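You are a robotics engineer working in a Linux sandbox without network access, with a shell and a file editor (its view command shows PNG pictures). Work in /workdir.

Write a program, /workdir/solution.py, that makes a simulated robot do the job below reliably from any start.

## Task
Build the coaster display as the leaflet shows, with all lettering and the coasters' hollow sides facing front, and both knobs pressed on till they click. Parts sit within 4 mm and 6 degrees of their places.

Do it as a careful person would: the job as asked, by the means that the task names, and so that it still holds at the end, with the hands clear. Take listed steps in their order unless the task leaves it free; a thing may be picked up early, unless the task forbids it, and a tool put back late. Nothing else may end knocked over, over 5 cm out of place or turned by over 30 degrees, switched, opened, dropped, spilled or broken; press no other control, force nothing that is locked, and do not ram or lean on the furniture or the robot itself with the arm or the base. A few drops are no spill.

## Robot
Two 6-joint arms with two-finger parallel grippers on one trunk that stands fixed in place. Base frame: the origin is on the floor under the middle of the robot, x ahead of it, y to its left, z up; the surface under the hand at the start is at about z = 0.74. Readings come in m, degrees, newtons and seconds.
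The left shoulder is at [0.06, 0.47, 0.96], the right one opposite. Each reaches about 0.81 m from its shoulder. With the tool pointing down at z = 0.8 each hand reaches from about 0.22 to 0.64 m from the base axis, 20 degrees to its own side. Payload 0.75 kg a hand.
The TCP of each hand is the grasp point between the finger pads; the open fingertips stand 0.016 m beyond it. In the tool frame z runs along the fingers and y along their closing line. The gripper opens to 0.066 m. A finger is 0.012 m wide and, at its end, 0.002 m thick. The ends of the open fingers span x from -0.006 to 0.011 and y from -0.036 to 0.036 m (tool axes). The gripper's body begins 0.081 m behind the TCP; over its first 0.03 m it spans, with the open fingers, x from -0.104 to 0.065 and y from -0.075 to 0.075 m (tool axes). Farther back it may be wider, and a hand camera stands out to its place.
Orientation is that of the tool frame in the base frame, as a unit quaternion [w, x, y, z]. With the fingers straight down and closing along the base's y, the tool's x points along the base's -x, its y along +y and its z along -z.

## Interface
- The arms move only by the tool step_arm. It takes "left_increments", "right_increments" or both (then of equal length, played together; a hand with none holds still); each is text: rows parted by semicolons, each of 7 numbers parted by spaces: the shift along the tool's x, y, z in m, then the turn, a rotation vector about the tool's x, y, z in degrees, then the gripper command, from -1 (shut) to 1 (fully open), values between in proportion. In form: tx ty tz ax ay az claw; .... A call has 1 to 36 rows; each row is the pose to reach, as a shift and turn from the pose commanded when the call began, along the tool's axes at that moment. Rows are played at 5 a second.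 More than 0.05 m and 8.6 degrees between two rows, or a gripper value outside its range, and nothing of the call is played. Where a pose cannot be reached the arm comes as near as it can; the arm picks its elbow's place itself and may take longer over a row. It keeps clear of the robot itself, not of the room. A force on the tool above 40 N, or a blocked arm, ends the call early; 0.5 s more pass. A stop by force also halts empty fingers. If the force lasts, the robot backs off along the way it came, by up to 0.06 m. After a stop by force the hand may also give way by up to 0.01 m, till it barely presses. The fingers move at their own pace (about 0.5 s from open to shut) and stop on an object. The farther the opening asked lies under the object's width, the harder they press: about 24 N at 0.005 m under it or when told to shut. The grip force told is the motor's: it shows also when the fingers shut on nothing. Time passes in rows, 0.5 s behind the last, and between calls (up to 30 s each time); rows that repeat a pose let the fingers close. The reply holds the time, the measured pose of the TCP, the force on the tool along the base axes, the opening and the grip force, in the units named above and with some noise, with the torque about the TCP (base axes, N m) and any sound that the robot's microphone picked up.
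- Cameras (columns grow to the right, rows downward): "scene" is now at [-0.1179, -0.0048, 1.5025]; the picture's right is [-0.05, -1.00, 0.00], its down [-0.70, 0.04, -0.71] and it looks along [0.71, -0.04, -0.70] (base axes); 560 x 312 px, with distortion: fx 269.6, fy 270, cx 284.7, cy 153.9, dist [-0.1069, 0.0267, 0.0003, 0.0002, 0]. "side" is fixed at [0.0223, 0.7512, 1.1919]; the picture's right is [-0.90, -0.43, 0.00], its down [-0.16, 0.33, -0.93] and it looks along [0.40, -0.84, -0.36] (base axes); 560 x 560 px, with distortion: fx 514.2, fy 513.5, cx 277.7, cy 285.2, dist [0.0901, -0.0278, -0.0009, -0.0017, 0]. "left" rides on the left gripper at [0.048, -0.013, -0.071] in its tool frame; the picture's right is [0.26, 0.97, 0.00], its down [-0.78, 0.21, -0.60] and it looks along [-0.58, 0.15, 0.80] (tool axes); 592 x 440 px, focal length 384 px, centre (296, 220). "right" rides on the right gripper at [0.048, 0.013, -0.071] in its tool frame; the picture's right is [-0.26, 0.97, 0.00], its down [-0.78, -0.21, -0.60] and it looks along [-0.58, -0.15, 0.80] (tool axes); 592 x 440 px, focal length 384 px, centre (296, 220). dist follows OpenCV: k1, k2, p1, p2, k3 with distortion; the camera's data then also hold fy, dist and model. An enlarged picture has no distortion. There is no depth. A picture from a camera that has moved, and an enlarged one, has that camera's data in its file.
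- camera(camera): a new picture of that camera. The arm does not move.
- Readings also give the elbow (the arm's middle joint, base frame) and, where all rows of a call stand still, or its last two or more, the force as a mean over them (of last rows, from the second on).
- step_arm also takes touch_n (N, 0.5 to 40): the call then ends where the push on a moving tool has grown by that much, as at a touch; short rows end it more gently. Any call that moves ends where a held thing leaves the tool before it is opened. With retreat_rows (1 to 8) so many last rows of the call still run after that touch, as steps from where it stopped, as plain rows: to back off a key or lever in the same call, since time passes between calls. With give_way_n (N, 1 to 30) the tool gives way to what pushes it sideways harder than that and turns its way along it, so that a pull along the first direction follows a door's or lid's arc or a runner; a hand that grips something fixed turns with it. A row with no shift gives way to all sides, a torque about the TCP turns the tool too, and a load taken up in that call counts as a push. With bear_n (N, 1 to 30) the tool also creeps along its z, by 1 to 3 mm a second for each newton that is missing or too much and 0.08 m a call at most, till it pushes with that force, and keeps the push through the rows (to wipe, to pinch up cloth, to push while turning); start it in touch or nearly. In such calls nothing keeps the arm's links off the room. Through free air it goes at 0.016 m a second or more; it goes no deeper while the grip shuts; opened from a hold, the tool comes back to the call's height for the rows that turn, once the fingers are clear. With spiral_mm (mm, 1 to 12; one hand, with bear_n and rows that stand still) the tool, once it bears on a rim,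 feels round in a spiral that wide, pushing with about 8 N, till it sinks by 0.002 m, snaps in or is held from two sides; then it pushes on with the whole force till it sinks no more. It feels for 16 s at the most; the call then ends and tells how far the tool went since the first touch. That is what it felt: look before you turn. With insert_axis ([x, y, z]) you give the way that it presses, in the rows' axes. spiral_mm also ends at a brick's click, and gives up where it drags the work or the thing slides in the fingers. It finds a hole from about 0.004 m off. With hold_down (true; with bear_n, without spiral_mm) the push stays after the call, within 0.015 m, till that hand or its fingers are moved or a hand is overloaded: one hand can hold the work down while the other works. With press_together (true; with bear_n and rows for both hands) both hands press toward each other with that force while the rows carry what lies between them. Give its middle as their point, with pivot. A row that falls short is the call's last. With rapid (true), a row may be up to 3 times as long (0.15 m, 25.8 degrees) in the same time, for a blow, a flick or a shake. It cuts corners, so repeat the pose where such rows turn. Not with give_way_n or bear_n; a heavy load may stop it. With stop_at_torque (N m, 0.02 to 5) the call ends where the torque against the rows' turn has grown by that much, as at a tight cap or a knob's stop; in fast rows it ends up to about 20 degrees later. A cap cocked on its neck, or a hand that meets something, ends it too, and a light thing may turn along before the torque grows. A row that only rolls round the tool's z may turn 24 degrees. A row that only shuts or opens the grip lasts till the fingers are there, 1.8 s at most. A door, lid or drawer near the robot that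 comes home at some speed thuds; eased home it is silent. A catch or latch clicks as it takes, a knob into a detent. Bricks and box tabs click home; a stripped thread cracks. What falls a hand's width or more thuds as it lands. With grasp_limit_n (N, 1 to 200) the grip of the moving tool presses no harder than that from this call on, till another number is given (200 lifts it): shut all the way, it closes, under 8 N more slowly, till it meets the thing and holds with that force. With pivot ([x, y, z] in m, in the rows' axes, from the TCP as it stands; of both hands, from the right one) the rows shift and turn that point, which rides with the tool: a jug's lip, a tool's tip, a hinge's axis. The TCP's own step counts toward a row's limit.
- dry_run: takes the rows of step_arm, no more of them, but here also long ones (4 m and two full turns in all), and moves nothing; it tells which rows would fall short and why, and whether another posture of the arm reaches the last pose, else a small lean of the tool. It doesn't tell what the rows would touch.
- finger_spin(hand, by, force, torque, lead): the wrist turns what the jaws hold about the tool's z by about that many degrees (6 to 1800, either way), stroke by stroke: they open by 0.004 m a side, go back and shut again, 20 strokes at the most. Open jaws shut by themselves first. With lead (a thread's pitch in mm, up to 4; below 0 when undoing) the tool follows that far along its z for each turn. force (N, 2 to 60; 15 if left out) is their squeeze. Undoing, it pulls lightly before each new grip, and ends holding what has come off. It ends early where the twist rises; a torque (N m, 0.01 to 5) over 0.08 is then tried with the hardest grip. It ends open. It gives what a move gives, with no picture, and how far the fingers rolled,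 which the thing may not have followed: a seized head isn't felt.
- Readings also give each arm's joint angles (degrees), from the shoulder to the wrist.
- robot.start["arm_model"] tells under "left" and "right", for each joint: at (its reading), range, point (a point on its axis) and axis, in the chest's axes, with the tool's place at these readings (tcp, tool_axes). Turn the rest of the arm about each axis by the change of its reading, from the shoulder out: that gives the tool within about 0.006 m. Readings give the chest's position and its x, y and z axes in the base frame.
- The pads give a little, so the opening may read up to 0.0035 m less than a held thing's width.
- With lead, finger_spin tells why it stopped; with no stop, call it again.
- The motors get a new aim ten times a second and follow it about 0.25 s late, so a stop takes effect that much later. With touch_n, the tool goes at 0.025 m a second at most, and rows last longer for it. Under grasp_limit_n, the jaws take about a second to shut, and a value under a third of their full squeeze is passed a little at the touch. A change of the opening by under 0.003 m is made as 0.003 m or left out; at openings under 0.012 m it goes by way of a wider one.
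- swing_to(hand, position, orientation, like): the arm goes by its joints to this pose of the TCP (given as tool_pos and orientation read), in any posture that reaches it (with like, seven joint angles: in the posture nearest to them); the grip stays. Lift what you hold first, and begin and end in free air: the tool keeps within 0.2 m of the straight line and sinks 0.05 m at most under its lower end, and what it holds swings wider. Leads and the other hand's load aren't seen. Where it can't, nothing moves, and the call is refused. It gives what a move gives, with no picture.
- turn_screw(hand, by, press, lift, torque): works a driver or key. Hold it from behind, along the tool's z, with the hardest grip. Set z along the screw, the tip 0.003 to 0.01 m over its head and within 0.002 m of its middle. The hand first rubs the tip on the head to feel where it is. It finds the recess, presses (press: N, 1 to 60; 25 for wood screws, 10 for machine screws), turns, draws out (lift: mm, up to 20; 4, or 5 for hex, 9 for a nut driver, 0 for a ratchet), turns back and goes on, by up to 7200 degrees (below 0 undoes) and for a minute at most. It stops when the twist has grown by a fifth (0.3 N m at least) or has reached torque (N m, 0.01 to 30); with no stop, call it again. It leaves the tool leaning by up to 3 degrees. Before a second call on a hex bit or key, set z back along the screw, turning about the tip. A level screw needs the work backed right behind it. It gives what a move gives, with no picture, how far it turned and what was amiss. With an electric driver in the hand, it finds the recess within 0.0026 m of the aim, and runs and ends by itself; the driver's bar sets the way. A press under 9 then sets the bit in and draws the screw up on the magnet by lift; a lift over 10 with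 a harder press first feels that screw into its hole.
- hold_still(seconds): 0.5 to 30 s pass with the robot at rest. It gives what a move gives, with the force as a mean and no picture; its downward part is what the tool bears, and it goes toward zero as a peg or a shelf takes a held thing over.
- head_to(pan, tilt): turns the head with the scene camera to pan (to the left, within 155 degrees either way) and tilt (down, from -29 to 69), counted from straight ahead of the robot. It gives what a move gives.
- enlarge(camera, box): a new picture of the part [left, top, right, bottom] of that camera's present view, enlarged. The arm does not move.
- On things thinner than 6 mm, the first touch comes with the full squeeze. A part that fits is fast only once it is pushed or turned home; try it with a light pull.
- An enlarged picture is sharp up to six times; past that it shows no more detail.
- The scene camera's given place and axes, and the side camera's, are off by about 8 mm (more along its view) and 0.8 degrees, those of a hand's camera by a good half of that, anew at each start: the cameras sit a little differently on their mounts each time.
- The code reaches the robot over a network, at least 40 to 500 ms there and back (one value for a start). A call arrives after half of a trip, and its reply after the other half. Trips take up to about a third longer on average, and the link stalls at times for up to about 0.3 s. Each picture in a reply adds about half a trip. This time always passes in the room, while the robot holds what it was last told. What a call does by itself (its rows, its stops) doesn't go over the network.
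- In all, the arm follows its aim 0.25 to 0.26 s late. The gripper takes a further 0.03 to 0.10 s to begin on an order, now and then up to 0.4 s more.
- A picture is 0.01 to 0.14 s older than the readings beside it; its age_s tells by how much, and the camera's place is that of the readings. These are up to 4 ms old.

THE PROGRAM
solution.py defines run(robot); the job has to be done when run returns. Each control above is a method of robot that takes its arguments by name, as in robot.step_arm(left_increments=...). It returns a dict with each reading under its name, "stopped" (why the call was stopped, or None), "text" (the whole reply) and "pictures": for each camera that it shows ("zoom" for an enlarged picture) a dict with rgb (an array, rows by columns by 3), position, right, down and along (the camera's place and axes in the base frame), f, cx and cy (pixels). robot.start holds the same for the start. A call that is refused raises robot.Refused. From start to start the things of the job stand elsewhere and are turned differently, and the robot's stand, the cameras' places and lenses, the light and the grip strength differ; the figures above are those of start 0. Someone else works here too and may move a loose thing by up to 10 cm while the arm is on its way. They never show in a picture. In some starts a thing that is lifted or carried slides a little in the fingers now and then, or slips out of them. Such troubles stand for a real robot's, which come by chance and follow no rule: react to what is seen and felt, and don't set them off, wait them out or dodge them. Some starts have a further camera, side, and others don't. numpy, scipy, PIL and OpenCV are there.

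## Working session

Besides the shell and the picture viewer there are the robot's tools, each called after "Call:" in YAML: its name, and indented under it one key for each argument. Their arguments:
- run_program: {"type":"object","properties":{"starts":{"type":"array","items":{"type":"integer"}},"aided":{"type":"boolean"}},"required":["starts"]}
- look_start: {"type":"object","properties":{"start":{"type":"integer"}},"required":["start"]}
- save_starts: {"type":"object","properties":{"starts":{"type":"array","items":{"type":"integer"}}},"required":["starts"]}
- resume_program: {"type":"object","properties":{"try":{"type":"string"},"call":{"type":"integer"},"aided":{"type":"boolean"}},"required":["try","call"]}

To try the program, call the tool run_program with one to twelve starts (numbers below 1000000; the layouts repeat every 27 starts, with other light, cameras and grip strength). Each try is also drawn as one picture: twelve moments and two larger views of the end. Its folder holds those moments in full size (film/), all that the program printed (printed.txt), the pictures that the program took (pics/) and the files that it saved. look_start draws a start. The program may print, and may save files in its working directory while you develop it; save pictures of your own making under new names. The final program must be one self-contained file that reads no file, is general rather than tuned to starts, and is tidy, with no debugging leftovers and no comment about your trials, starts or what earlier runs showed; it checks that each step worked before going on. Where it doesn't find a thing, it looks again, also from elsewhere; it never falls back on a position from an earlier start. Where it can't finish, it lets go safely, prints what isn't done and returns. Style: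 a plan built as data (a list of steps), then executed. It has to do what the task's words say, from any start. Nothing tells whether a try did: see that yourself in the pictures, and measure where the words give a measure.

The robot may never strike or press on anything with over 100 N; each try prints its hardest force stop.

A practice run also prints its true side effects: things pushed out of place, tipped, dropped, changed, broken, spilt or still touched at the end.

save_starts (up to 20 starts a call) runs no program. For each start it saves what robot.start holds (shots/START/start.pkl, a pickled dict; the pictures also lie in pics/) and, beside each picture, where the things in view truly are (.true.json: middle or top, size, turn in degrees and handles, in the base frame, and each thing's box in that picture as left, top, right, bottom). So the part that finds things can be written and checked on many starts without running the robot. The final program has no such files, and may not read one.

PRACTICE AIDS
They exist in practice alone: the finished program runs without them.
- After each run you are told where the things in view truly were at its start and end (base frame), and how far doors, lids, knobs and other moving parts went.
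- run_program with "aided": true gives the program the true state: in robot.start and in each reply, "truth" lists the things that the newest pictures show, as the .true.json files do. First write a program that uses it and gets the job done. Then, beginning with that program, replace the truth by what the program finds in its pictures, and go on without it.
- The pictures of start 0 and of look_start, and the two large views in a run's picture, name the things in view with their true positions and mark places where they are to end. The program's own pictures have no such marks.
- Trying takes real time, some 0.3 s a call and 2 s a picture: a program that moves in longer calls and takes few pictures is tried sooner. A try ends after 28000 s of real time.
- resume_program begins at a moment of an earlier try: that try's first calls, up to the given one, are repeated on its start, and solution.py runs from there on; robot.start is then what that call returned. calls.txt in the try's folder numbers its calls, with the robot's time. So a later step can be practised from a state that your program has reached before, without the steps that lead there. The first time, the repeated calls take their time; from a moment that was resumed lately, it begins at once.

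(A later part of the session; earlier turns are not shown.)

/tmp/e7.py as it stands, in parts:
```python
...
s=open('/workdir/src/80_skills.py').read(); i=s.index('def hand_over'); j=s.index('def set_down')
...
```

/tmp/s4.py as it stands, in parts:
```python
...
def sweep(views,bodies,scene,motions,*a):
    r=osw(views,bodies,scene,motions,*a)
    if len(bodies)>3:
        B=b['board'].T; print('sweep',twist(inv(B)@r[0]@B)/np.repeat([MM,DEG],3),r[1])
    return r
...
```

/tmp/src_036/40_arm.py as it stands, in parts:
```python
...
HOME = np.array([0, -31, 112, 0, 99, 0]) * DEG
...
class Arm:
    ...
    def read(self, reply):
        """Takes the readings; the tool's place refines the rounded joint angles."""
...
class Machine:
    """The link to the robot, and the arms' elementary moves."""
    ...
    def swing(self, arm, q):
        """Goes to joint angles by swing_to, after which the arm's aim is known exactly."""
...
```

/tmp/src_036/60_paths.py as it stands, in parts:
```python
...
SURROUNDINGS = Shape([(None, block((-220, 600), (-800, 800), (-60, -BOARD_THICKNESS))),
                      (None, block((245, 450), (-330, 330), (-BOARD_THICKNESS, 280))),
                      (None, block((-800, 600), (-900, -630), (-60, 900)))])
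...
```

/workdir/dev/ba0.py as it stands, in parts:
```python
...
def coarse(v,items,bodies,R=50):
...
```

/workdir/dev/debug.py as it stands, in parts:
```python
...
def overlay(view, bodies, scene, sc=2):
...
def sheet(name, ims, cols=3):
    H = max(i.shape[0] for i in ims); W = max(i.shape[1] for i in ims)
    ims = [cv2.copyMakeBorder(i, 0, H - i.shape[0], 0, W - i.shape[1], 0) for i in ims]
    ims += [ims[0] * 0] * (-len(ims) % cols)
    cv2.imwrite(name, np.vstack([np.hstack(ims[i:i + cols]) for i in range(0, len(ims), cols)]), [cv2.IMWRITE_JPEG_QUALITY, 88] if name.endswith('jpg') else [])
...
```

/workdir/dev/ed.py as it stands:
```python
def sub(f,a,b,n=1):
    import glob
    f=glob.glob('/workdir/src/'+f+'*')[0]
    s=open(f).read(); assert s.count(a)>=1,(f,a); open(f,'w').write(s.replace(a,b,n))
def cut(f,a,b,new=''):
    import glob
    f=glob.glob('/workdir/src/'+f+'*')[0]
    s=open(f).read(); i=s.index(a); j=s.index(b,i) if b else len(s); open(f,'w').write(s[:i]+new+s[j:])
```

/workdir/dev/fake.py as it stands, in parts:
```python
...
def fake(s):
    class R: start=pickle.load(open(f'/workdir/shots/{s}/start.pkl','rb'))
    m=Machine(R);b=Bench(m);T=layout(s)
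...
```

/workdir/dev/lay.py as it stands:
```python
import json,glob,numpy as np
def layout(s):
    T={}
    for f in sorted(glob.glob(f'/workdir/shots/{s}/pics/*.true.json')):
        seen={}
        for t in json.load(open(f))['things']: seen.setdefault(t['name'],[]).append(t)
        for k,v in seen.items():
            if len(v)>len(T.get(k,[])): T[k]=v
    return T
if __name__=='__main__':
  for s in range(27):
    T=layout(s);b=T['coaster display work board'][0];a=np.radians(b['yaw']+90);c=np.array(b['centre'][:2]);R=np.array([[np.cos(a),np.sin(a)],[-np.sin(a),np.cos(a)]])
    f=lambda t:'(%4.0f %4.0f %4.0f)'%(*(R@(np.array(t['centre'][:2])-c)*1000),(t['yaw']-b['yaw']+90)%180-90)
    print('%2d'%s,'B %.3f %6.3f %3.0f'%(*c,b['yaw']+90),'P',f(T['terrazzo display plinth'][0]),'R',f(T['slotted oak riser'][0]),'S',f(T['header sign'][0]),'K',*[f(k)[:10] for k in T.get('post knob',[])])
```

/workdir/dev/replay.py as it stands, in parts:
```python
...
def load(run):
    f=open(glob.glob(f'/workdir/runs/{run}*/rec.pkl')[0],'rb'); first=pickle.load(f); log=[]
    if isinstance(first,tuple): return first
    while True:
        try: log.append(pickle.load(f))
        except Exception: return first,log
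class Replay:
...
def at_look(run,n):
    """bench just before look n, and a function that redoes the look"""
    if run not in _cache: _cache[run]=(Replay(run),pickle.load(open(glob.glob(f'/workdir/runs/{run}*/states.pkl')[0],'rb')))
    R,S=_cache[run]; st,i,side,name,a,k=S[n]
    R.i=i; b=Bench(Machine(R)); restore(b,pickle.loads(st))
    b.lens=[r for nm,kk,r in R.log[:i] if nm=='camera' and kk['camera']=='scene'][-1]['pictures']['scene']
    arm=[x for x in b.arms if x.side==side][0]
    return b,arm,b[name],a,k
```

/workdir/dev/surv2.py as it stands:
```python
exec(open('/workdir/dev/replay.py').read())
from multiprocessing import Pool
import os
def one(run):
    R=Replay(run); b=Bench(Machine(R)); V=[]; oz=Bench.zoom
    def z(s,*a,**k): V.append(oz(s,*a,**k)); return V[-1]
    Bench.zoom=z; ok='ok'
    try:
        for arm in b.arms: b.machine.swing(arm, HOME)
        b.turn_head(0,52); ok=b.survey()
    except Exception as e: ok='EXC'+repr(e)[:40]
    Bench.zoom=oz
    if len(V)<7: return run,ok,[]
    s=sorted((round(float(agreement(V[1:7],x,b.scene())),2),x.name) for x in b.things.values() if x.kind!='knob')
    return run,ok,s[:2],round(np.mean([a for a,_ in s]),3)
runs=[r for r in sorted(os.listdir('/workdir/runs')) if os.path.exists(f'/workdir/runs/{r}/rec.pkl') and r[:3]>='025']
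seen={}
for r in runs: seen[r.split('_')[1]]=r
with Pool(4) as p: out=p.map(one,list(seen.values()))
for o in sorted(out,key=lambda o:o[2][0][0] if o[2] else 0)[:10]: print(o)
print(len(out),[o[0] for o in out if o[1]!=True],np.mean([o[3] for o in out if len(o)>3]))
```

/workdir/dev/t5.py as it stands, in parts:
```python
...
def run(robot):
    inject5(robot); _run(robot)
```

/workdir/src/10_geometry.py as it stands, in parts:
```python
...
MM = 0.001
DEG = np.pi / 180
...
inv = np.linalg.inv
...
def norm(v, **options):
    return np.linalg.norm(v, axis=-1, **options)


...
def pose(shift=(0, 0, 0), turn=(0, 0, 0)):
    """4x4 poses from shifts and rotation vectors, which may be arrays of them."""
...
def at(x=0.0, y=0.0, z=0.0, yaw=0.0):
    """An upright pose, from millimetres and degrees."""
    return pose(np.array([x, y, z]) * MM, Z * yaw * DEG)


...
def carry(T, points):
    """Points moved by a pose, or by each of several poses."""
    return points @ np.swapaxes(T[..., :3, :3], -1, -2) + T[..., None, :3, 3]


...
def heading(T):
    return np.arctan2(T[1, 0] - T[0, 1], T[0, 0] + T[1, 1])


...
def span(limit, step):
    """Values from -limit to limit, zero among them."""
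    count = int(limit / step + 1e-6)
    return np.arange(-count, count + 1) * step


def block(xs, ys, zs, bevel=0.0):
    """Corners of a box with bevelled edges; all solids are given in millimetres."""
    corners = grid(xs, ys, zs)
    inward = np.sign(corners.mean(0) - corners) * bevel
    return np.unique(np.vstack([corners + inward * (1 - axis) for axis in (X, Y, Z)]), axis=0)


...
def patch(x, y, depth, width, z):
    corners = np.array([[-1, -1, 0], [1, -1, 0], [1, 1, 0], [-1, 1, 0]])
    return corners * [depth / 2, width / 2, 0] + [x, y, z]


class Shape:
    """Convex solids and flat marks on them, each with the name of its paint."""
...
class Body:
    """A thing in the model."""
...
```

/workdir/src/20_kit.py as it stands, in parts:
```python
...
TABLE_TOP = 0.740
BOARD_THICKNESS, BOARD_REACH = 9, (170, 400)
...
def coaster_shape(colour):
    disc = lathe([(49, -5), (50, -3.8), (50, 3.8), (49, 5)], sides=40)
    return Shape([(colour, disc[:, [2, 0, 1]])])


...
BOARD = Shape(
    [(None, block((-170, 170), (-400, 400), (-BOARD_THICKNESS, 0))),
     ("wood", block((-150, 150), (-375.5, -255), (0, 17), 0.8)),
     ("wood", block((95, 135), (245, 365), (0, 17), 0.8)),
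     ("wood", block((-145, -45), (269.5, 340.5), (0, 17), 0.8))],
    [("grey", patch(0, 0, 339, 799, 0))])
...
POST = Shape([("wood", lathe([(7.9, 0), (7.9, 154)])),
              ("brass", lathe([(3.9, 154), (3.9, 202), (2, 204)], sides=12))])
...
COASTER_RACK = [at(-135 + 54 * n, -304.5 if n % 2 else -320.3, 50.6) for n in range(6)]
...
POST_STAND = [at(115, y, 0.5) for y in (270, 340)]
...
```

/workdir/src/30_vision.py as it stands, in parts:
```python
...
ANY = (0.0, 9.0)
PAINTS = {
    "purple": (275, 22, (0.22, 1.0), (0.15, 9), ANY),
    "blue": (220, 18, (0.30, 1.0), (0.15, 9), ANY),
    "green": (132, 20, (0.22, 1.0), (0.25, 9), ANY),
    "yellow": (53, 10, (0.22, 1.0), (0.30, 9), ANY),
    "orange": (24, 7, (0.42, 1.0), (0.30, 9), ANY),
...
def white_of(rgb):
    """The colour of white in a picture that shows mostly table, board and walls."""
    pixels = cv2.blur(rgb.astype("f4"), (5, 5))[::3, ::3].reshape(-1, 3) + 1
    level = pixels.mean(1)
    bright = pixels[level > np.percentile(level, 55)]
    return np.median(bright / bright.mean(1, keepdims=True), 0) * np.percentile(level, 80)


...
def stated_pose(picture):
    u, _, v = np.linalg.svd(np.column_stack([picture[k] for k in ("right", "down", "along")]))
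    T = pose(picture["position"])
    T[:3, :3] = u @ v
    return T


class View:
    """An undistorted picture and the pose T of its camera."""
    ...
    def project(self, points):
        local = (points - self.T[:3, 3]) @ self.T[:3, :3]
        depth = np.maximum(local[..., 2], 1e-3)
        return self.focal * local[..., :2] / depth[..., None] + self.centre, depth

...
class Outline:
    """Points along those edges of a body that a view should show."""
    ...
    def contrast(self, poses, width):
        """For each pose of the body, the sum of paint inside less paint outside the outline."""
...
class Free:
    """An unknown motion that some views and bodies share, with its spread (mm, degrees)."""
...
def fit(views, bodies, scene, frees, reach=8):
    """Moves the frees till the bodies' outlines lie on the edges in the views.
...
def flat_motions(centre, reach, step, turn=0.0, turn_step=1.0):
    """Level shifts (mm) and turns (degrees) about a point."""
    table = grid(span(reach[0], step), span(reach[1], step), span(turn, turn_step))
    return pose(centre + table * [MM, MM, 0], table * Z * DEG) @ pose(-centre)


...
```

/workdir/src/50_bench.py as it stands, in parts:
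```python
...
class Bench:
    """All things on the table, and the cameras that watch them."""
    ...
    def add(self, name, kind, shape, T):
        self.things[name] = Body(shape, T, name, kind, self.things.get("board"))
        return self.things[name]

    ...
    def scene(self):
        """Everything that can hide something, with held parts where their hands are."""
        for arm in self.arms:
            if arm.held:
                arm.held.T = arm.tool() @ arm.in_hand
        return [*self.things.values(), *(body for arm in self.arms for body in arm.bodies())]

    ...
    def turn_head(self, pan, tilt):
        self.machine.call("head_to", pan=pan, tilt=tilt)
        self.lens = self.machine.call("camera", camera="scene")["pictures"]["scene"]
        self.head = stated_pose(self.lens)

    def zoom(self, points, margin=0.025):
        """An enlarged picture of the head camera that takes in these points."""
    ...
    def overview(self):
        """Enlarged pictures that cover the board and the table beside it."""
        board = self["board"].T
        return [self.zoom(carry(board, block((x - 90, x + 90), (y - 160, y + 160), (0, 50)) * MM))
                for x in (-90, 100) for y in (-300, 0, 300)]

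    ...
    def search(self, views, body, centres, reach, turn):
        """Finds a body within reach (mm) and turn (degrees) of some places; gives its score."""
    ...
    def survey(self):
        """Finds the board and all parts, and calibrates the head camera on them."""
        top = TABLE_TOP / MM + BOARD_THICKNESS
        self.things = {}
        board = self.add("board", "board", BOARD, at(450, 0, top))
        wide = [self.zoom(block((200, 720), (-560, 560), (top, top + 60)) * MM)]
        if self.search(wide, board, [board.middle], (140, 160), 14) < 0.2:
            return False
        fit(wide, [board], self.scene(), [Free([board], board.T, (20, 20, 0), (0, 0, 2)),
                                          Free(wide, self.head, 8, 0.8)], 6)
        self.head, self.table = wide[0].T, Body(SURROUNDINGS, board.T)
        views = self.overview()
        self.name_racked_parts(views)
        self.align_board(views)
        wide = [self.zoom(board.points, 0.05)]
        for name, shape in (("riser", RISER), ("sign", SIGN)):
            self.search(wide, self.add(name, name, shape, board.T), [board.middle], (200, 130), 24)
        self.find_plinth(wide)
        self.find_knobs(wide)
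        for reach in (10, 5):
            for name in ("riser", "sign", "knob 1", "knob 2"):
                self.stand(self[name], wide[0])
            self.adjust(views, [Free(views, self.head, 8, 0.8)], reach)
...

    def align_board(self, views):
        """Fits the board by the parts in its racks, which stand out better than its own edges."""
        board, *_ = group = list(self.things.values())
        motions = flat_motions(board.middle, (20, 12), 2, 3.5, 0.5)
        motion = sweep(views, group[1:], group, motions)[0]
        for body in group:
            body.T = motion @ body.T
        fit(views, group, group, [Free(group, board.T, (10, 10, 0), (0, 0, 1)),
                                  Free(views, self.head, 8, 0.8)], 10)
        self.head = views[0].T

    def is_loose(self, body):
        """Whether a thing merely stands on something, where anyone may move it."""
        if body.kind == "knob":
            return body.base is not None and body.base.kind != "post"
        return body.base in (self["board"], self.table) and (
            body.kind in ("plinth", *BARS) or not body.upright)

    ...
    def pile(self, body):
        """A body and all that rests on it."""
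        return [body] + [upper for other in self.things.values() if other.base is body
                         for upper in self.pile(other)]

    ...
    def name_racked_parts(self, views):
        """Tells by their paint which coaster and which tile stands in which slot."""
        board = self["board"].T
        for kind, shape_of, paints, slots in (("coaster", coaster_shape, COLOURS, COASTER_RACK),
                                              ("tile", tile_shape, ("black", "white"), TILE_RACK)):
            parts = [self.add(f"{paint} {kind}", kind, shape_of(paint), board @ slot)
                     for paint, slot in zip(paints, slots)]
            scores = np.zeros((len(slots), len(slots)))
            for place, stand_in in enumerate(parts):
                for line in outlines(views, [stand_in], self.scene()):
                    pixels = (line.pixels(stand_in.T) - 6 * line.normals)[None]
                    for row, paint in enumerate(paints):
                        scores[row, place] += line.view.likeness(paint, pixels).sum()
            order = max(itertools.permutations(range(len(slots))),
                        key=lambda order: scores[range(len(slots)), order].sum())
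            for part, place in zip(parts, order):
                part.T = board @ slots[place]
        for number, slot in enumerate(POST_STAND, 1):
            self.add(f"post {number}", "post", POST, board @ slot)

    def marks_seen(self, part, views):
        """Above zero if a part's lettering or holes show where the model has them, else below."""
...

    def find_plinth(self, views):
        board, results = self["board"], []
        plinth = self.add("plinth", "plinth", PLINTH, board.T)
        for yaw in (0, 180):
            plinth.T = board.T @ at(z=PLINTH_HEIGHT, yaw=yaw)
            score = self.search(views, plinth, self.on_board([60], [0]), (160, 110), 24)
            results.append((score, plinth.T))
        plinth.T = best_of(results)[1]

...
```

View /workdir/dev/a.png

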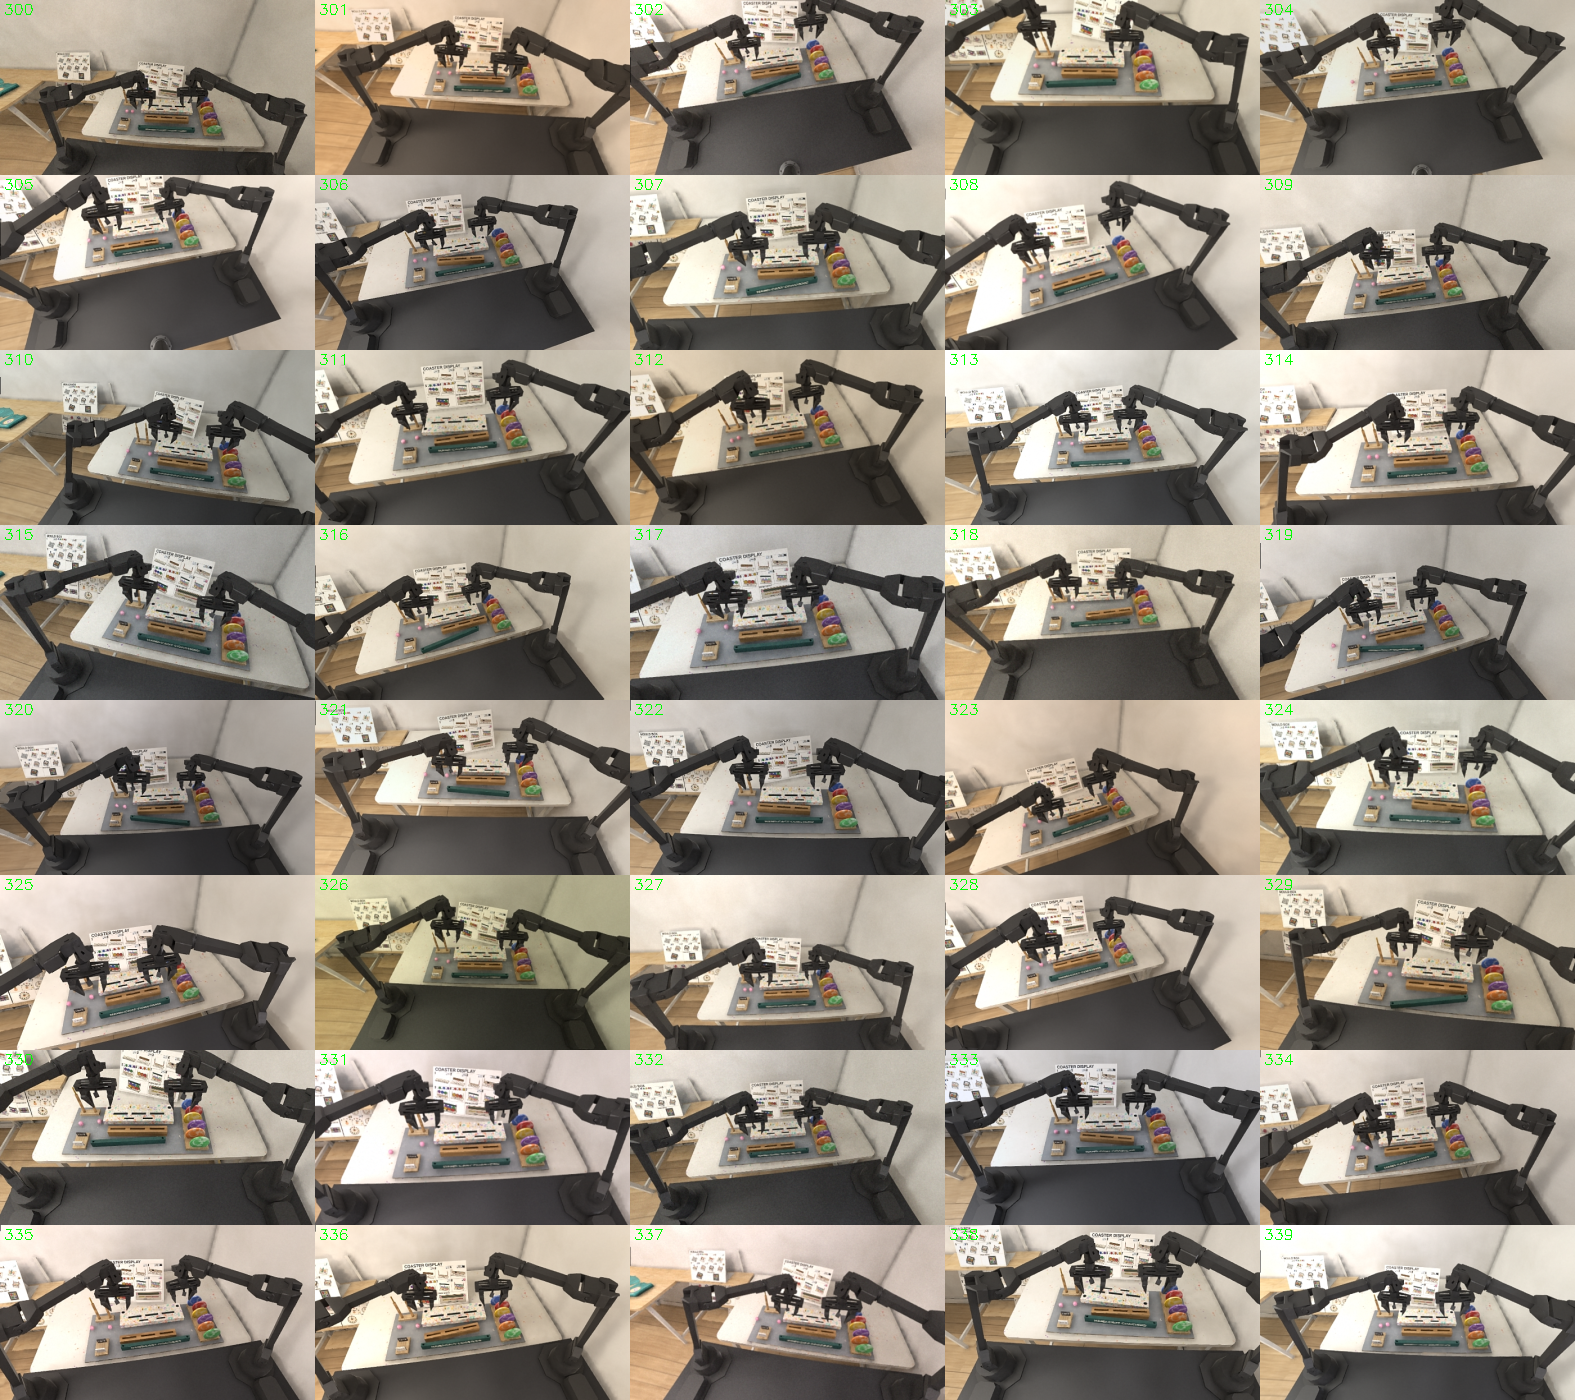

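```bash
cd /workdir; cat > dev/coarse.py <<'E'
exec(open('/workdir/dev/replay.py').read())
sys.path.insert(0,'/workdir/dev')
from lay import layout
from multiprocessing import Pool
import os
PAINTS.setdefault('vivid',(0,180,(0.3,1.0),(0.15,9),ANY))
def stocked(grey):
    sol=[('vivid',s/MM) for s in BOARD.solids[1:]]
    sol+=[('vivid',carry(T,s)/MM) for T in POST_STAND for s in POST.solids]
    sol+=[('vivid',carry(T,coaster_shape('red').points)/MM) for T in COASTER_RACK]
    return Shape([(None,BOARD.solids[0]/MM)]+sol,[('grey',patch(0,0,339,799,0))] if grey else [])
SH={'old':BOARD,'stock':stocked(0),'stock+grey':stocked(1)}
def one(s):
    class R: start=pickle.load(open(f'/workdir/shots/{s}/start.pkl','rb'))
    b=Bench(Machine(R)); p=R.start['pictures']['scene']
    K=np.array([[p['f'],0,p['cx']-.5],[0,p.get('fy',p['f']),p['cy']-.5],[0,0,1]]); K2=K.copy(); K2[1,1]=p['f']
    pic={**p,'rgb':cv2.undistort(p['rgb'],K,np.array(p.get('dist',np.zeros(5))),None,K2)}
    T=stated_pose(p); v=View(pic,T,np.ones(3)*200); px=v.project(block((200,720),(-560,560),(749,800))*MM)[0]
    (x0,y0),(x1,y1)=np.clip([px.min(0),px.max(0)],0,v.size).astype(int)
    v=View(pic,T,white_of(pic['rgb'][y0:y1,x0:x1]))
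    t=layout(s)['coaster display work board'][0]; out=[]
    for k,sh in SH.items():
        body=Body(sh,at(450,0,749),'board','board')
        sc=b.search([v],body,[body.middle],(140,160),14)
        out+= [norm(body.T[:2,3]-t['centre'][:2])/MM,abs(heading(body.T)/DEG-t['yaw']-90),sc]
    return out
S=sorted(map(int,os.listdir('/workdir/shots')))
with Pool(2) as p: o=np.array(p.map(one,S))
for i,k in enumerate(SH):
    e,a,sc=o[:,3*i:3*i+3].T; print(k,'err pct',np.percentile(e,[50,90,100]).round(),'yaw',np.percentile(a,[50,90,100]).round(1),'score',np.percentile(sc,[0,10,50]).round(2),[(S[j],int(e[j])) for j in np.flatnonzero(e>40)])
E
time python dev/coarse.py
```

```text
old err pct [14. 24. 30.] yaw [0.5 1.  2. ] score [0.4  0.46 0.52] []
stock err pct [13. 24. 74.] yaw [0.5 1.5 4. ] score [0.39 0.45 0.52] [(30, 74), (323, 46)]
stock+grey err pct [13. 25. 37.] yaw [0.5 1.  3. ] score [0.38 0.46 0.52] []
real	1m37.280s
user	2m55.034s
sys	0m15.681s
```

```bash
cd /workdir; cat > dev/coarse2.py <<'E'
src=open('/workdir/dev/coarse.py').read(); exec(src[:src.index('def one(s)')])
def one(run):
    R=Replay(run); b=Bench(Machine(R))
    for arm in b.arms: b.machine.swing(arm, HOME)
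    b.turn_head(0,52); v=b.zoom(block((200,720),(-560,560),(749,809))*MM)
    t=layout(int(run.split('start')[1])%27)['coaster display work board'][0]; out=[]
    for k,sh in SH.items():
        body=Body(sh,at(450,0,749),'board','board'); true=np.array(t['centre'][:2])
        M=flat_motions(body.middle,(140,160),4,0)
        res=[]
        for yaw in span(12,1.5):
            body.T=at(450,0,749,yaw); l=Outline(v,body,b.scene(),6); sc=l.contrast(M@body.T,2.0)/len(l); res.append(sc)
        sc=np.max(res,0); d=norm((M@body.T)[:,:2,3]-true)/MM
        out+=[sc[d<35].max(),sc[d>45].max()]
    return out
runs={r.split('_')[1]:r for r in sorted(os.listdir('/workdir/runs')) if os.path.exists(f'/workdir/runs/{r}/rec.pkl') and r[:3]>='025'}
runs=list(runs.values())
with Pool(2) as p: o=np.array(p.map(one,runs))
for i,k in enumerate(SH):
    g,w=o[:,2*i:2*i+2].T; r=g/w; print(k,'ratio',np.percentile(r,[0,10,50]).round(2),[(runs[j][4:],round(r[j],2)) for j in r.argsort()[:4]])
E
time python dev/coarse2.py
```

```text
old ratio [0.88 1.19 1.35] [('start205', np.float32(0.88)), ('start107', np.float32(1.1)), ('start1002', np.float32(1.14)), ('start181', np.float32(1.17))]
stock ratio [1.03 1.22 1.46] [('start161', np.float32(1.03)), ('start205', np.float32(1.06)), ('start107', np.float32(1.09)), ('start67', np.float32(1.15))]
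stock+grey ratio [1.09 1.29 1.51] [('start205', np.float32(1.09)), ('start70', np.float32(1.12)), ('start1002', np.float32(1.28)), ('start150', np.float32(1.29))]
real	1m48.667s
user	3m14.217s
sys	0m15.337s
```

```bash
cd /workdir; cat > dev/coarse2.py <<'E'
src=open('/workdir/dev/coarse.py').read(); exec(src[:src.index('def one(s)')])
PAINTS['cool']=(200,120,(0.25,1.0),(0.15,9),ANY)
PAINTS['grey2']=(0,180,(0.0,0.22),(0.28,0.62),(0,1.05))
PAINTS['grey3']=(0,180,(0.0,0.22),(0.28,0.8),(0,0.95))
def mk(rack,coaster,grey):
    sol=[(rack,s/MM) for s in BOARD.solids[1:]]
    sol+=[(rack,carry(T,s)/MM) for T in POST_STAND for s in POST.solids]
    sol+=[(coaster,carry(T,coaster_shape('red').points)/MM) for T in COASTER_RACK]
    return Shape([(None,BOARD.solids[0]/MM)]+sol,[(grey,patch(0,0,339,799,0))])
SH={(a,c,g,w):mk(a,c,g) for a,c,g,w in [('vivid','vivid','grey',3),('wood','vivid','grey',2),('wood','vivid','grey',3),('wood','cool','grey',2),('wood','cool','grey',3),('wood','cool','grey2',2),('wood','vivid','grey2',2),('wood','cool','grey3',2)]}
def one(run):
    R=Replay(run); b=Bench(Machine(R))
    for arm in b.arms: b.machine.swing(arm, HOME)
    b.turn_head(0,52); v=b.zoom(block((200,720),(-560,560),(749,809))*MM)
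    t=layout(int(run.split('start')[1])%27)['coaster display work board'][0]; out=[]
    for k,sh in SH.items():
        body=Body(sh,at(450,0,749),'board','board'); true=np.array(t['centre'][:2])
        M=flat_motions(body.middle,(140,160),5,0)
        res=[]
        for yaw in span(4,2):
            body.T=at(450,0,749,yaw+t['yaw']+90); l=Outline(v,body,b.scene(),6); sc=l.contrast(M@body.T,k[-1])/len(l); res.append(sc)
        sc=np.max(res,0); d=norm((M@body.T)[:,:2,3]-true)/MM
        out+=[sc[d<35].max(),sc[d>45].max()]
    return out
runs={r.split('_')[1]:r for r in sorted(os.listdir('/workdir/runs')) if os.path.exists(f'/workdir/runs/{r}/rec.pkl') and r[:3]>='025'}
runs=list(runs.values())
with Pool(2) as p: o=np.array(p.map(one,runs))
for i,k in enumerate(SH):
    g,w=o[:,2*i:2*i+2].T; r=g/w; print(k,'ratio',np.percentile(r,[0,10,50]).round(2),'min',g.min().round(2),[(runs[j][9:],float('%.2f'%r[j])) for j in r.argsort()[:4]])
E
time python dev/coarse2.py
```

```text
('vivid', 'vivid', 'grey', 3) ratio [1.09 1.35 1.61] min 0.44 [('150', 1.09), ('205', 1.17), ('70', 1.25), ('107', 1.33)]
('wood', 'vivid', 'grey', 2) ratio [1.05 1.34 1.66] min 0.4 [('205', 1.05), ('150', 1.12), ('70', 1.25), ('67', 1.33)]
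('wood', 'vivid', 'grey', 3) ratio [1.08 1.42 1.67] min 0.45 [('150', 1.08), ('205', 1.1), ('70', 1.32), ('174', 1.41)]
('wood', 'cool', 'grey', 2) ratio [1.06 1.34 1.64] min 0.39 [('205', 1.06), ('150', 1.11), ('70', 1.28), ('161', 1.34)]
('wood', 'cool', 'grey', 3) ratio [1.09 1.38 1.65] min 0.44 [('150', 1.09), ('205', 1.11), ('70', 1.31), ('161', 1.36)]
('wood', 'cool', 'grey2', 2) ratio [1.19 1.46 1.72] min 0.39 [('205', 1.19), ('150', 1.27), ('67', 1.3), ('161', 1.41)]
('wood', 'vivid', 'grey2', 2) ratio [1.18 1.43 1.75] min 0.38 [('205', 1.18), ('150', 1.28), ('67', 1.3), ('161', 1.41)]
('wood', 'cool', 'grey3', 2) ratio [1.1  1.36 1.73] min 0.4 [('205', 1.1), ('67', 1.21), ('150', 1.22), ('174', 1.33)]
real	1m17.857s
user	2m18.605s
sys	0m11.028s
```

```bash
cd /workdir; cat > /tmp/c3.py <<'E'
src=open('/workdir/dev/coarse2.py').read(); exec(src[:src.index('def one(run)')])
ims=[]
for run in ['039_start205','031_start150']:
    R=Replay(run); b=Bench(Machine(R))
    for arm in b.arms: b.machine.swing(arm, HOME)
    b.turn_head(0,52); v=b.zoom(block((200,720),(-560,560),(749,809))*MM)
    t=layout(int(run.split('start')[1])%27)['coaster display work board'][0]
    sh=SH['wood','vivid','grey',3]
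    body=Body(sh,at(450,0,749),'board','board'); true=np.array(t['centre'][:2])
    M=flat_motions(body.middle,(140,160),5,0); res=[]
    Y_=span(4,2)+t['yaw']+90
    for yaw in Y_:
        body.T=at(450,0,749,yaw); l=Outline(v,body,b.scene(),6); res.append(l.contrast(M@body.T,3)/len(l))
    sc=np.max(res,0); d=norm((M@body.T)[:,:2,3]-true)/MM
    for m in (d<35,d>45):
        i=np.argmax(sc*m); body.T=M[i]@at(450,0,749,Y_[np.argmax(res,0)[i]]); print(run,sc[i],(body.T[:2,3]-true)/MM)
        ims.append(overlay(v,[body],[body],1.3))
    ims.append(cv2.resize(np.dstack([v.maps['grey'],v.maps['wood'],v.maps['vivid']]),None,fx=1.3,fy=1.3))
sheet('/workdir/dev/a.png',[ims[i] for i in (0,3,1,4,2,5)],2)
E
python /tmp/c3.py
```

```text
039_start205 0.44603014 [-9. 15.]
039_start205 0.4055385 [46. 25.]
031_start150 0.5493019 [15.  7.]
031_start150 0.51019007 [45.  7.]
```

View /workdir/dev/a.png

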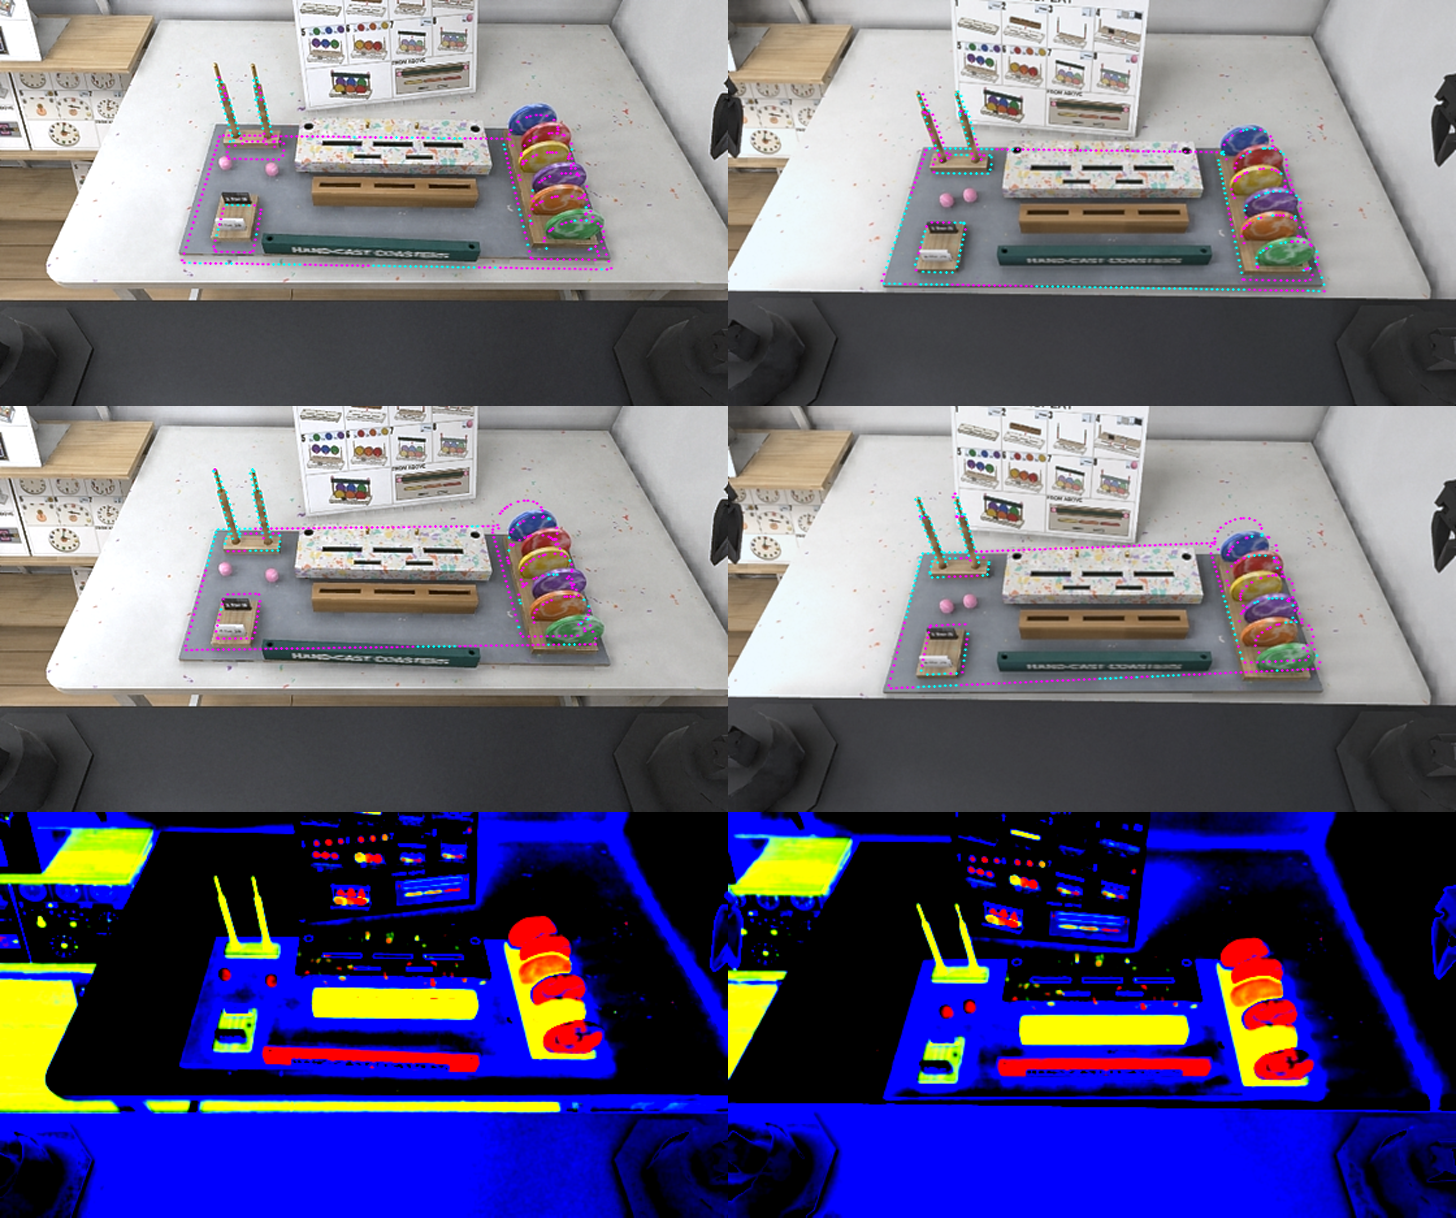

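```bash
cd /workdir; cat > dev/coarse3.py <<'E'
src=open('/workdir/dev/coarse2.py').read(); exec(src[:src.index('SH={(a,c,g,w)')])
SH={('old',2):BOARD,('old',3):BOARD}
SH.update({(a,c,g,w):mk(a,c,g) for a,c,g,w in [('vivid','vivid','grey',2),('wood','vivid','grey',2),('wood','vivid','grey',3),('wood','vivid','grey2',2),('wood','vivid','grey2',3)]})
def one(run):
    R=Replay(run); b=Bench(Machine(R))
    for arm in b.arms: b.machine.swing(arm, HOME)
    b.turn_head(0,52); v=b.zoom(block((200,720),(-560,560),(749,809))*MM)
    t=layout(int(run.split('start')[1])%27)['coaster display work board'][0]; out=[]
    for k,sh in SH.items():
        body=Body(sh,at(450,0,749),'board','board'); true=np.array(t['centre'][:2])
        M=flat_motions(body.middle,(140,160),5,0)
        res=[]
        for yaw in span(4,.5):
            body.T=at(450,0,749,yaw+t['yaw']+90); l=Outline(v,body,b.scene(),6); sc=l.contrast(M@body.T,k[-1])/len(l); res.append(sc)
        sc=np.max(res,0); P=(M@body.T)[:,:2,3]; d=norm(P-true)/MM; best=np.argmax(sc*(d<35)); d=norm(P-P[best])/MM
        out+=[sc[best],sc[d>30].max()]
    return out
runs=['039_start205','031_start150','038_start70','028_start107','032_start161','027_start67','039_start1002','033_start181']
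with Pool(2) as p: o=np.array(p.map(one,runs))
for i,k in enumerate(SH):
    g,w=o[:,2*i:2*i+2].T; print(k,(g/w).round(2),g.min().round(2))
E
time python dev/coarse3.py
```

```text
('old', 2) [0.86 1.29 1.18 1.16 1.26 1.16 1.17 1.1 ] 0.33
('old', 3) [1.02 1.18 1.35 1.18 1.35 1.17 1.23 1.26] 0.41
('vivid', 'vivid', 'grey', 2) [1.07 1.37 1.31 1.29 1.35 1.22 1.27 1.52] 0.4
('wood', 'vivid', 'grey', 2) [1.03 1.4  1.35 1.31 1.44 1.27 1.28 1.64] 0.4
('wood', 'vivid', 'grey', 3) [1.14 1.26 1.34 1.37 1.42 1.32 1.49 1.66] 0.47
('wood', 'vivid', 'grey2', 2) [1.17 1.54 1.24 1.24 1.18 1.29 1.45 1.72] 0.38
('wood', 'vivid', 'grey2', 3) [1.32 1.39 1.33 1.13 1.1  1.32 1.19 1.59] 0.4
real	0m43.992s
user	1m16.612s
sys	0m7.651s
```

```bash
cd /workdir; python - <<'E'
exec(open('dev/ed.py').read())
cut('50',"    def align_board(self, views):","    def is_loose(self, body):")
cut('50',"        top = TABLE_TOP / MM + BOARD_THICKNESS\n        self.things = {}","        wide = [self.zoom(board.points, 0.05)]","""        top = TABLE_TOP / MM + BOARD_THICKNESS
        self.things = {}
        board = self.add("board", "board", BOARD, at(450, 0, top))
        if not self.find_board([self.zoom(block((200, 720), (-560, 560), (top, top + 60)) * MM)]):
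            return False
        self.table, views = Body(SURROUNDINGS, board.T), self.overview()
        self.name_racked_parts(views)
""")
sub('50',"""    def find_plinth(self, views):""","""    def find_board(self, views):
        \"\"\"Seeks the board by its edges, then by the parts in its racks, which stand out better.\"\"\"
        board, results = self["board"], []
        self.search(views, board, [board.middle], (140, 160), 14)
        for board.T in board.T @ pose(np.outer(span(120, 20), X * MM)):
            racked = self.name_racked_parts(views)
            motions = flat_motions(board.middle, (10, 30), 2.5, 4, 0.5)
            motion, score = sweep(views, racked, [board, *racked], motions)
            results.append((score, motion @ board.T))
        score, board.T = best_of(results)
        group = [board, *self.name_racked_parts(views)]
        fit(views, group, group, [Free(group, board.T, (20, 20, 0), (0, 0, 2)),
                                  Free(views, self.head, 8, 0.8)], 6)
        self.head = views[0].T
        return score > 0.2

    def find_plinth(self, views):""")
sub('50','''"""Tells by their paint which coaster and which tile stands in which slot."""''','''"""Tells by their paint which part stands in which slot; returns the parts."""''')
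sub('50','''            self.add(f"post {number}", "post", POST, board @ slot)
''','''            self.add(f"post {number}", "post", POST, board @ slot)
        return self.pile(self["board"])[1:]
''')
E
cat > dev/coarse4.py <<'E'
exec(open('/workdir/dev/replay.py').read())
sys.path.insert(0,'/workdir/dev')
from lay import layout
from multiprocessing import Pool
import os
def one(s):
    if isinstance(s,int):
        class R: start=pickle.load(open(f'/workdir/shots/{s}/start.pkl','rb'))
        b=Bench(Machine(R)); p=R.start['pictures']['scene']
        K=np.array([[p['f'],0,p['cx']-.5],[0,p.get('fy',p['f']),p['cy']-.5],[0,0,1]]); K2=K.copy(); K2[1,1]=p['f']
        pic={**p,'rgb':cv2.undistort(p['rgb'],K,np.array(p.get('dist',np.zeros(5))),None,K2)}
        b.head=T=stated_pose(p); v=View(pic,T,np.ones(3)*200); px=v.project(block((200,720),(-560,560),(749,800))*MM)[0]
        (x0,y0),(x1,y1)=np.clip([px.min(0),px.max(0)],0,v.size).astype(int)
        v=View(pic,T,white_of(pic['rgb'][y0:y1,x0:x1])); n=s
    else:
        R=Replay(s); b=Bench(Machine(R)); n=int(s.split('start')[1])
        for arm in b.arms: b.machine.swing(arm, HOME)
        b.turn_head(0,52); v=b.zoom(block((200,720),(-560,560),(749,809))*MM)
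    t=layout(n%27)['coaster display work board'][0]
    body=b.add('board','board',BOARD,at(450,0,749)); res=[]
    global best_of
    ob=best_of
    def bo(o): o=list(o); res.append(o); return ob(o)
    best_of=bo; t0=time.process_time(); ok=b.find_board([v]); best_of=ob
    r=res[-1]; sc,T=ob(r); other=max([a for a,U in r if norm((U-T)[:3,3])>.025])
    order=''.join(x.name[0] for x in sorted((x for x in b.things.values() if x.kind in('coaster','tile')),key=lambda x:(x.kind,(inv(body.T)@x.T)[0,3])))
    return norm(body.T[:2,3]-t['centre'][:2])/MM,abs(heading(body.T)/DEG-t['yaw']-90),sc,sc/other,order=='gopyrbwb',time.process_time()-t0
runs=list({r.split('_')[1]:r for r in sorted(os.listdir('/workdir/runs')) if os.path.exists(f'/workdir/runs/{r}/rec.pkl') and r[:3]>='025'}.values())
for S in (runs,sorted(map(int,os.listdir('/workdir/shots'))))[:int(sys.argv[1])]:
    with Pool(2) as p: e,a,sc,r,o,t=np.array(p.map(one,S)).T
    print('err',np.percentile(e,[50,90,100]).round(),'yaw',np.percentile(a,[50,90,100]).round(1),'score',np.percentile(sc,[0,10,50]).round(2),'ratio',np.percentile(r,[0,10,50]).round(2),'cpu',t.mean().round(1),[(S[j],int(e[j]),o[j]) for j in np.flatnonzero((e>40)|(o==0))],[S[j] for j in r.argsort()[:3]])
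E
time python dev/coarse4.py 2
```

```text
err [ 9. 17. 25.] yaw [0.4 1.  1.1] score [0.66 0.75 0.84] ratio [1.27 1.45 1.6 ] cpu 2.2 [('038_start70', 6, np.float64(0.0)), ('032_start161', 16, np.float64(0.0))] ['038_start70', '032_start161', '027_start67']
err [ 9. 17. 25.] yaw [0.4 1.  1.8] score [0.4  0.54 0.68] ratio [1.03 1.37 1.53] cpu 1.8 [(3, 13, np.float64(0.0)), (8, 7, np.float64(0.0)), (18, 5, np.float64(0.0)), (24, 4, np.float64(0.0)), (33, 13, np.float64(0.0)), (301, 10, np.float64(0.0)), (305, 6, np.float64(0.0)), (309, 16, np.float64(0.0)), (325, 8, np.float64(0.0)), (327, 17, np.float64(0.0)), (328, 9, np.float64(0.0)), (332, 17, np.float64(0.0)), (337, 14, np.float64(0.0)), (348, 14, np.float64(0.0))] [8, 301, 18]
real	2m44.115s
user	5m3.318s
sys	0m13.954s
```

```bash
cd /workdir; sed -i 's/Pool(4)/Pool(2)/; s/\[:10\]: print/[:6]: print/' dev/surv2.py; time python dev/surv2.py; grep -E "slide_plinth|follow plinth" runs/039_start200/log.txt | cut -c1-150; sed -n 268,335p src/80_skills.py
```

```text
('032_start161', True, [(0.76, 'board'), (0.86, 'orange coaster')], np.float64(0.942))
('026_start66', True, [(0.78, 'board'), (0.83, 'orange coaster')], np.float64(0.946))
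('038_start74', True, [(0.79, 'board'), (0.81, 'orange coaster')], np.float64(0.953))
('032_start111', True, [(0.79, 'board'), (0.84, 'orange coaster')], np.float64(0.953))
('039_start205', True, [(0.79, 'post 1'), (0.8, 'post 2')], np.float64(0.929))
('026_start60', True, [(0.8, 'board'), (0.81, 'orange coaster')], np.float64(0.928))
40 [] 0.9454750000000001
 > slide_plinth [-137.55   34.58    0.14] False t=314 call 154
def tilt_of(plinth):
    """The angle by which the plinth's far side hangs lower than its near side."""
    return np.arcsin(plinth.T[0, 2])


def levelled(plinth):
    """The plinth's pose once its far side is raised, about its nearer feet."""
    feet = at(-FEET * np.sign(plinth.T[0, 0]), 0, -PLINTH_HEIGHT)
    return pose((plinth.T @ feet)[:3, 3], Z * heading(plinth.T)) @ inv(feet)


def haul(bench, holds, T, forces):
    """Aims both hands at their holds on the plinth at pose T, and adds a force for each."""
    aims = {arm: arm.solve(T @ hold) - sag(arm.q) + arm.yielding(forces[arm])
            for arm, hold in holds.items()}
    bench.machine.play({arm: [np.clip(aim, arm.q - MOST_LEAD, arm.q + MOST_LEAD)]
                        for arm, aim in aims.items()}, 0.006)


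def raise_far_side(bench, holds):
    """Pulls up ever harder till the plinth's far feet clear the board; returns the force."""
    plinth = bench["plinth"]
    level = levelled(plinth)
    for force in range(6, 31, 2):
        haul(bench, holds, level, {arm: Z * force for arm in holds})
        fit([bench.zoom(plinth.points)], [plinth], bench.scene(), [bench.play_of(plinth)])
        if tilt_of(plinth) < -0.7 * DEG:
            plinth.T = level
            return force
    raise Failed("the plinth's far side does not rise")


def slide_plinth(bench, goal, lifted=False):
    """Slides the plinth to a goal with both hands, which take part of its weight."""
    machine, plinth = bench.machine, bench["plinth"]
    choice = [HANDLES[int(plinth.T[0, 0] < 0)]] if lifted else HANDLES
    handles = {arm: best_handle(bench, arm, goal, choice) for arm in bench.arms}
    make_room(bench, bench.arms[0])
    for arm, (handle, hold) in handles.items():
        reach_for(bench, arm, plinth, handle, hold)
    machine.grip(bench.arms, 0)
    for arm, (handle, _) in handles.items():
        check_grip(arm, plinth, handle)
    holds = {arm: inv(plinth.T) @ arm.tool() for arm in bench.arms}
    upward = Z * (raise_far_side(bench, holds) if lifted else 5)
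    start, pulls = plinth.T, {arm: np.zeros(3) for arm in bench.arms}
    for stride in np.r_[5, 10, np.full(40, 15)] * MM:
        left = norm((goal - plinth.T)[:2, 3])
        if left < 10 * MM:
            break
        target = between(plinth.T, goal, min(1, stride / left))
        haul(bench, holds, target, {arm: upward + pull for arm, pull in pulls.items()})
        for arm, (handle, _) in handles.items():
            check_grip(arm, plinth, handle)
            pull = 0.9 * pulls[arm] + 200 * (target @ holds[arm] - arm.tool())[:3, 3] * [1, 1, 0]
            pulls[arm] = pull * min(1, 22 / norm(pull))
        then = np.array([(start @ hold)[:3, 3] for hold in holds.values()])
        plinth.T = level_motion(then, np.array([arm.tool()[:3, 3] for arm in holds])) @ start
    haul(bench, holds, plinth.T, {arm: 0 * Z for arm in holds})
    machine.relax(bench.arms)
    for arm, (handle, _) in handles.items():
        machine.grip([arm], handle.gap)
        machine.glide(arm, arm.tool() @ BACK_OFF, 0.008)
    withdraw(bench)
    bench.review()
    if norm((goal - plinth.T)[:2, 3]) > 25 * MM or lifted and tilt_of(plinth) > 2 * DEG:
        raise Failed("the plinth did not follow the hands")
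real	3m7.581s
user	5m59.604s
sys	0m8.924s
```

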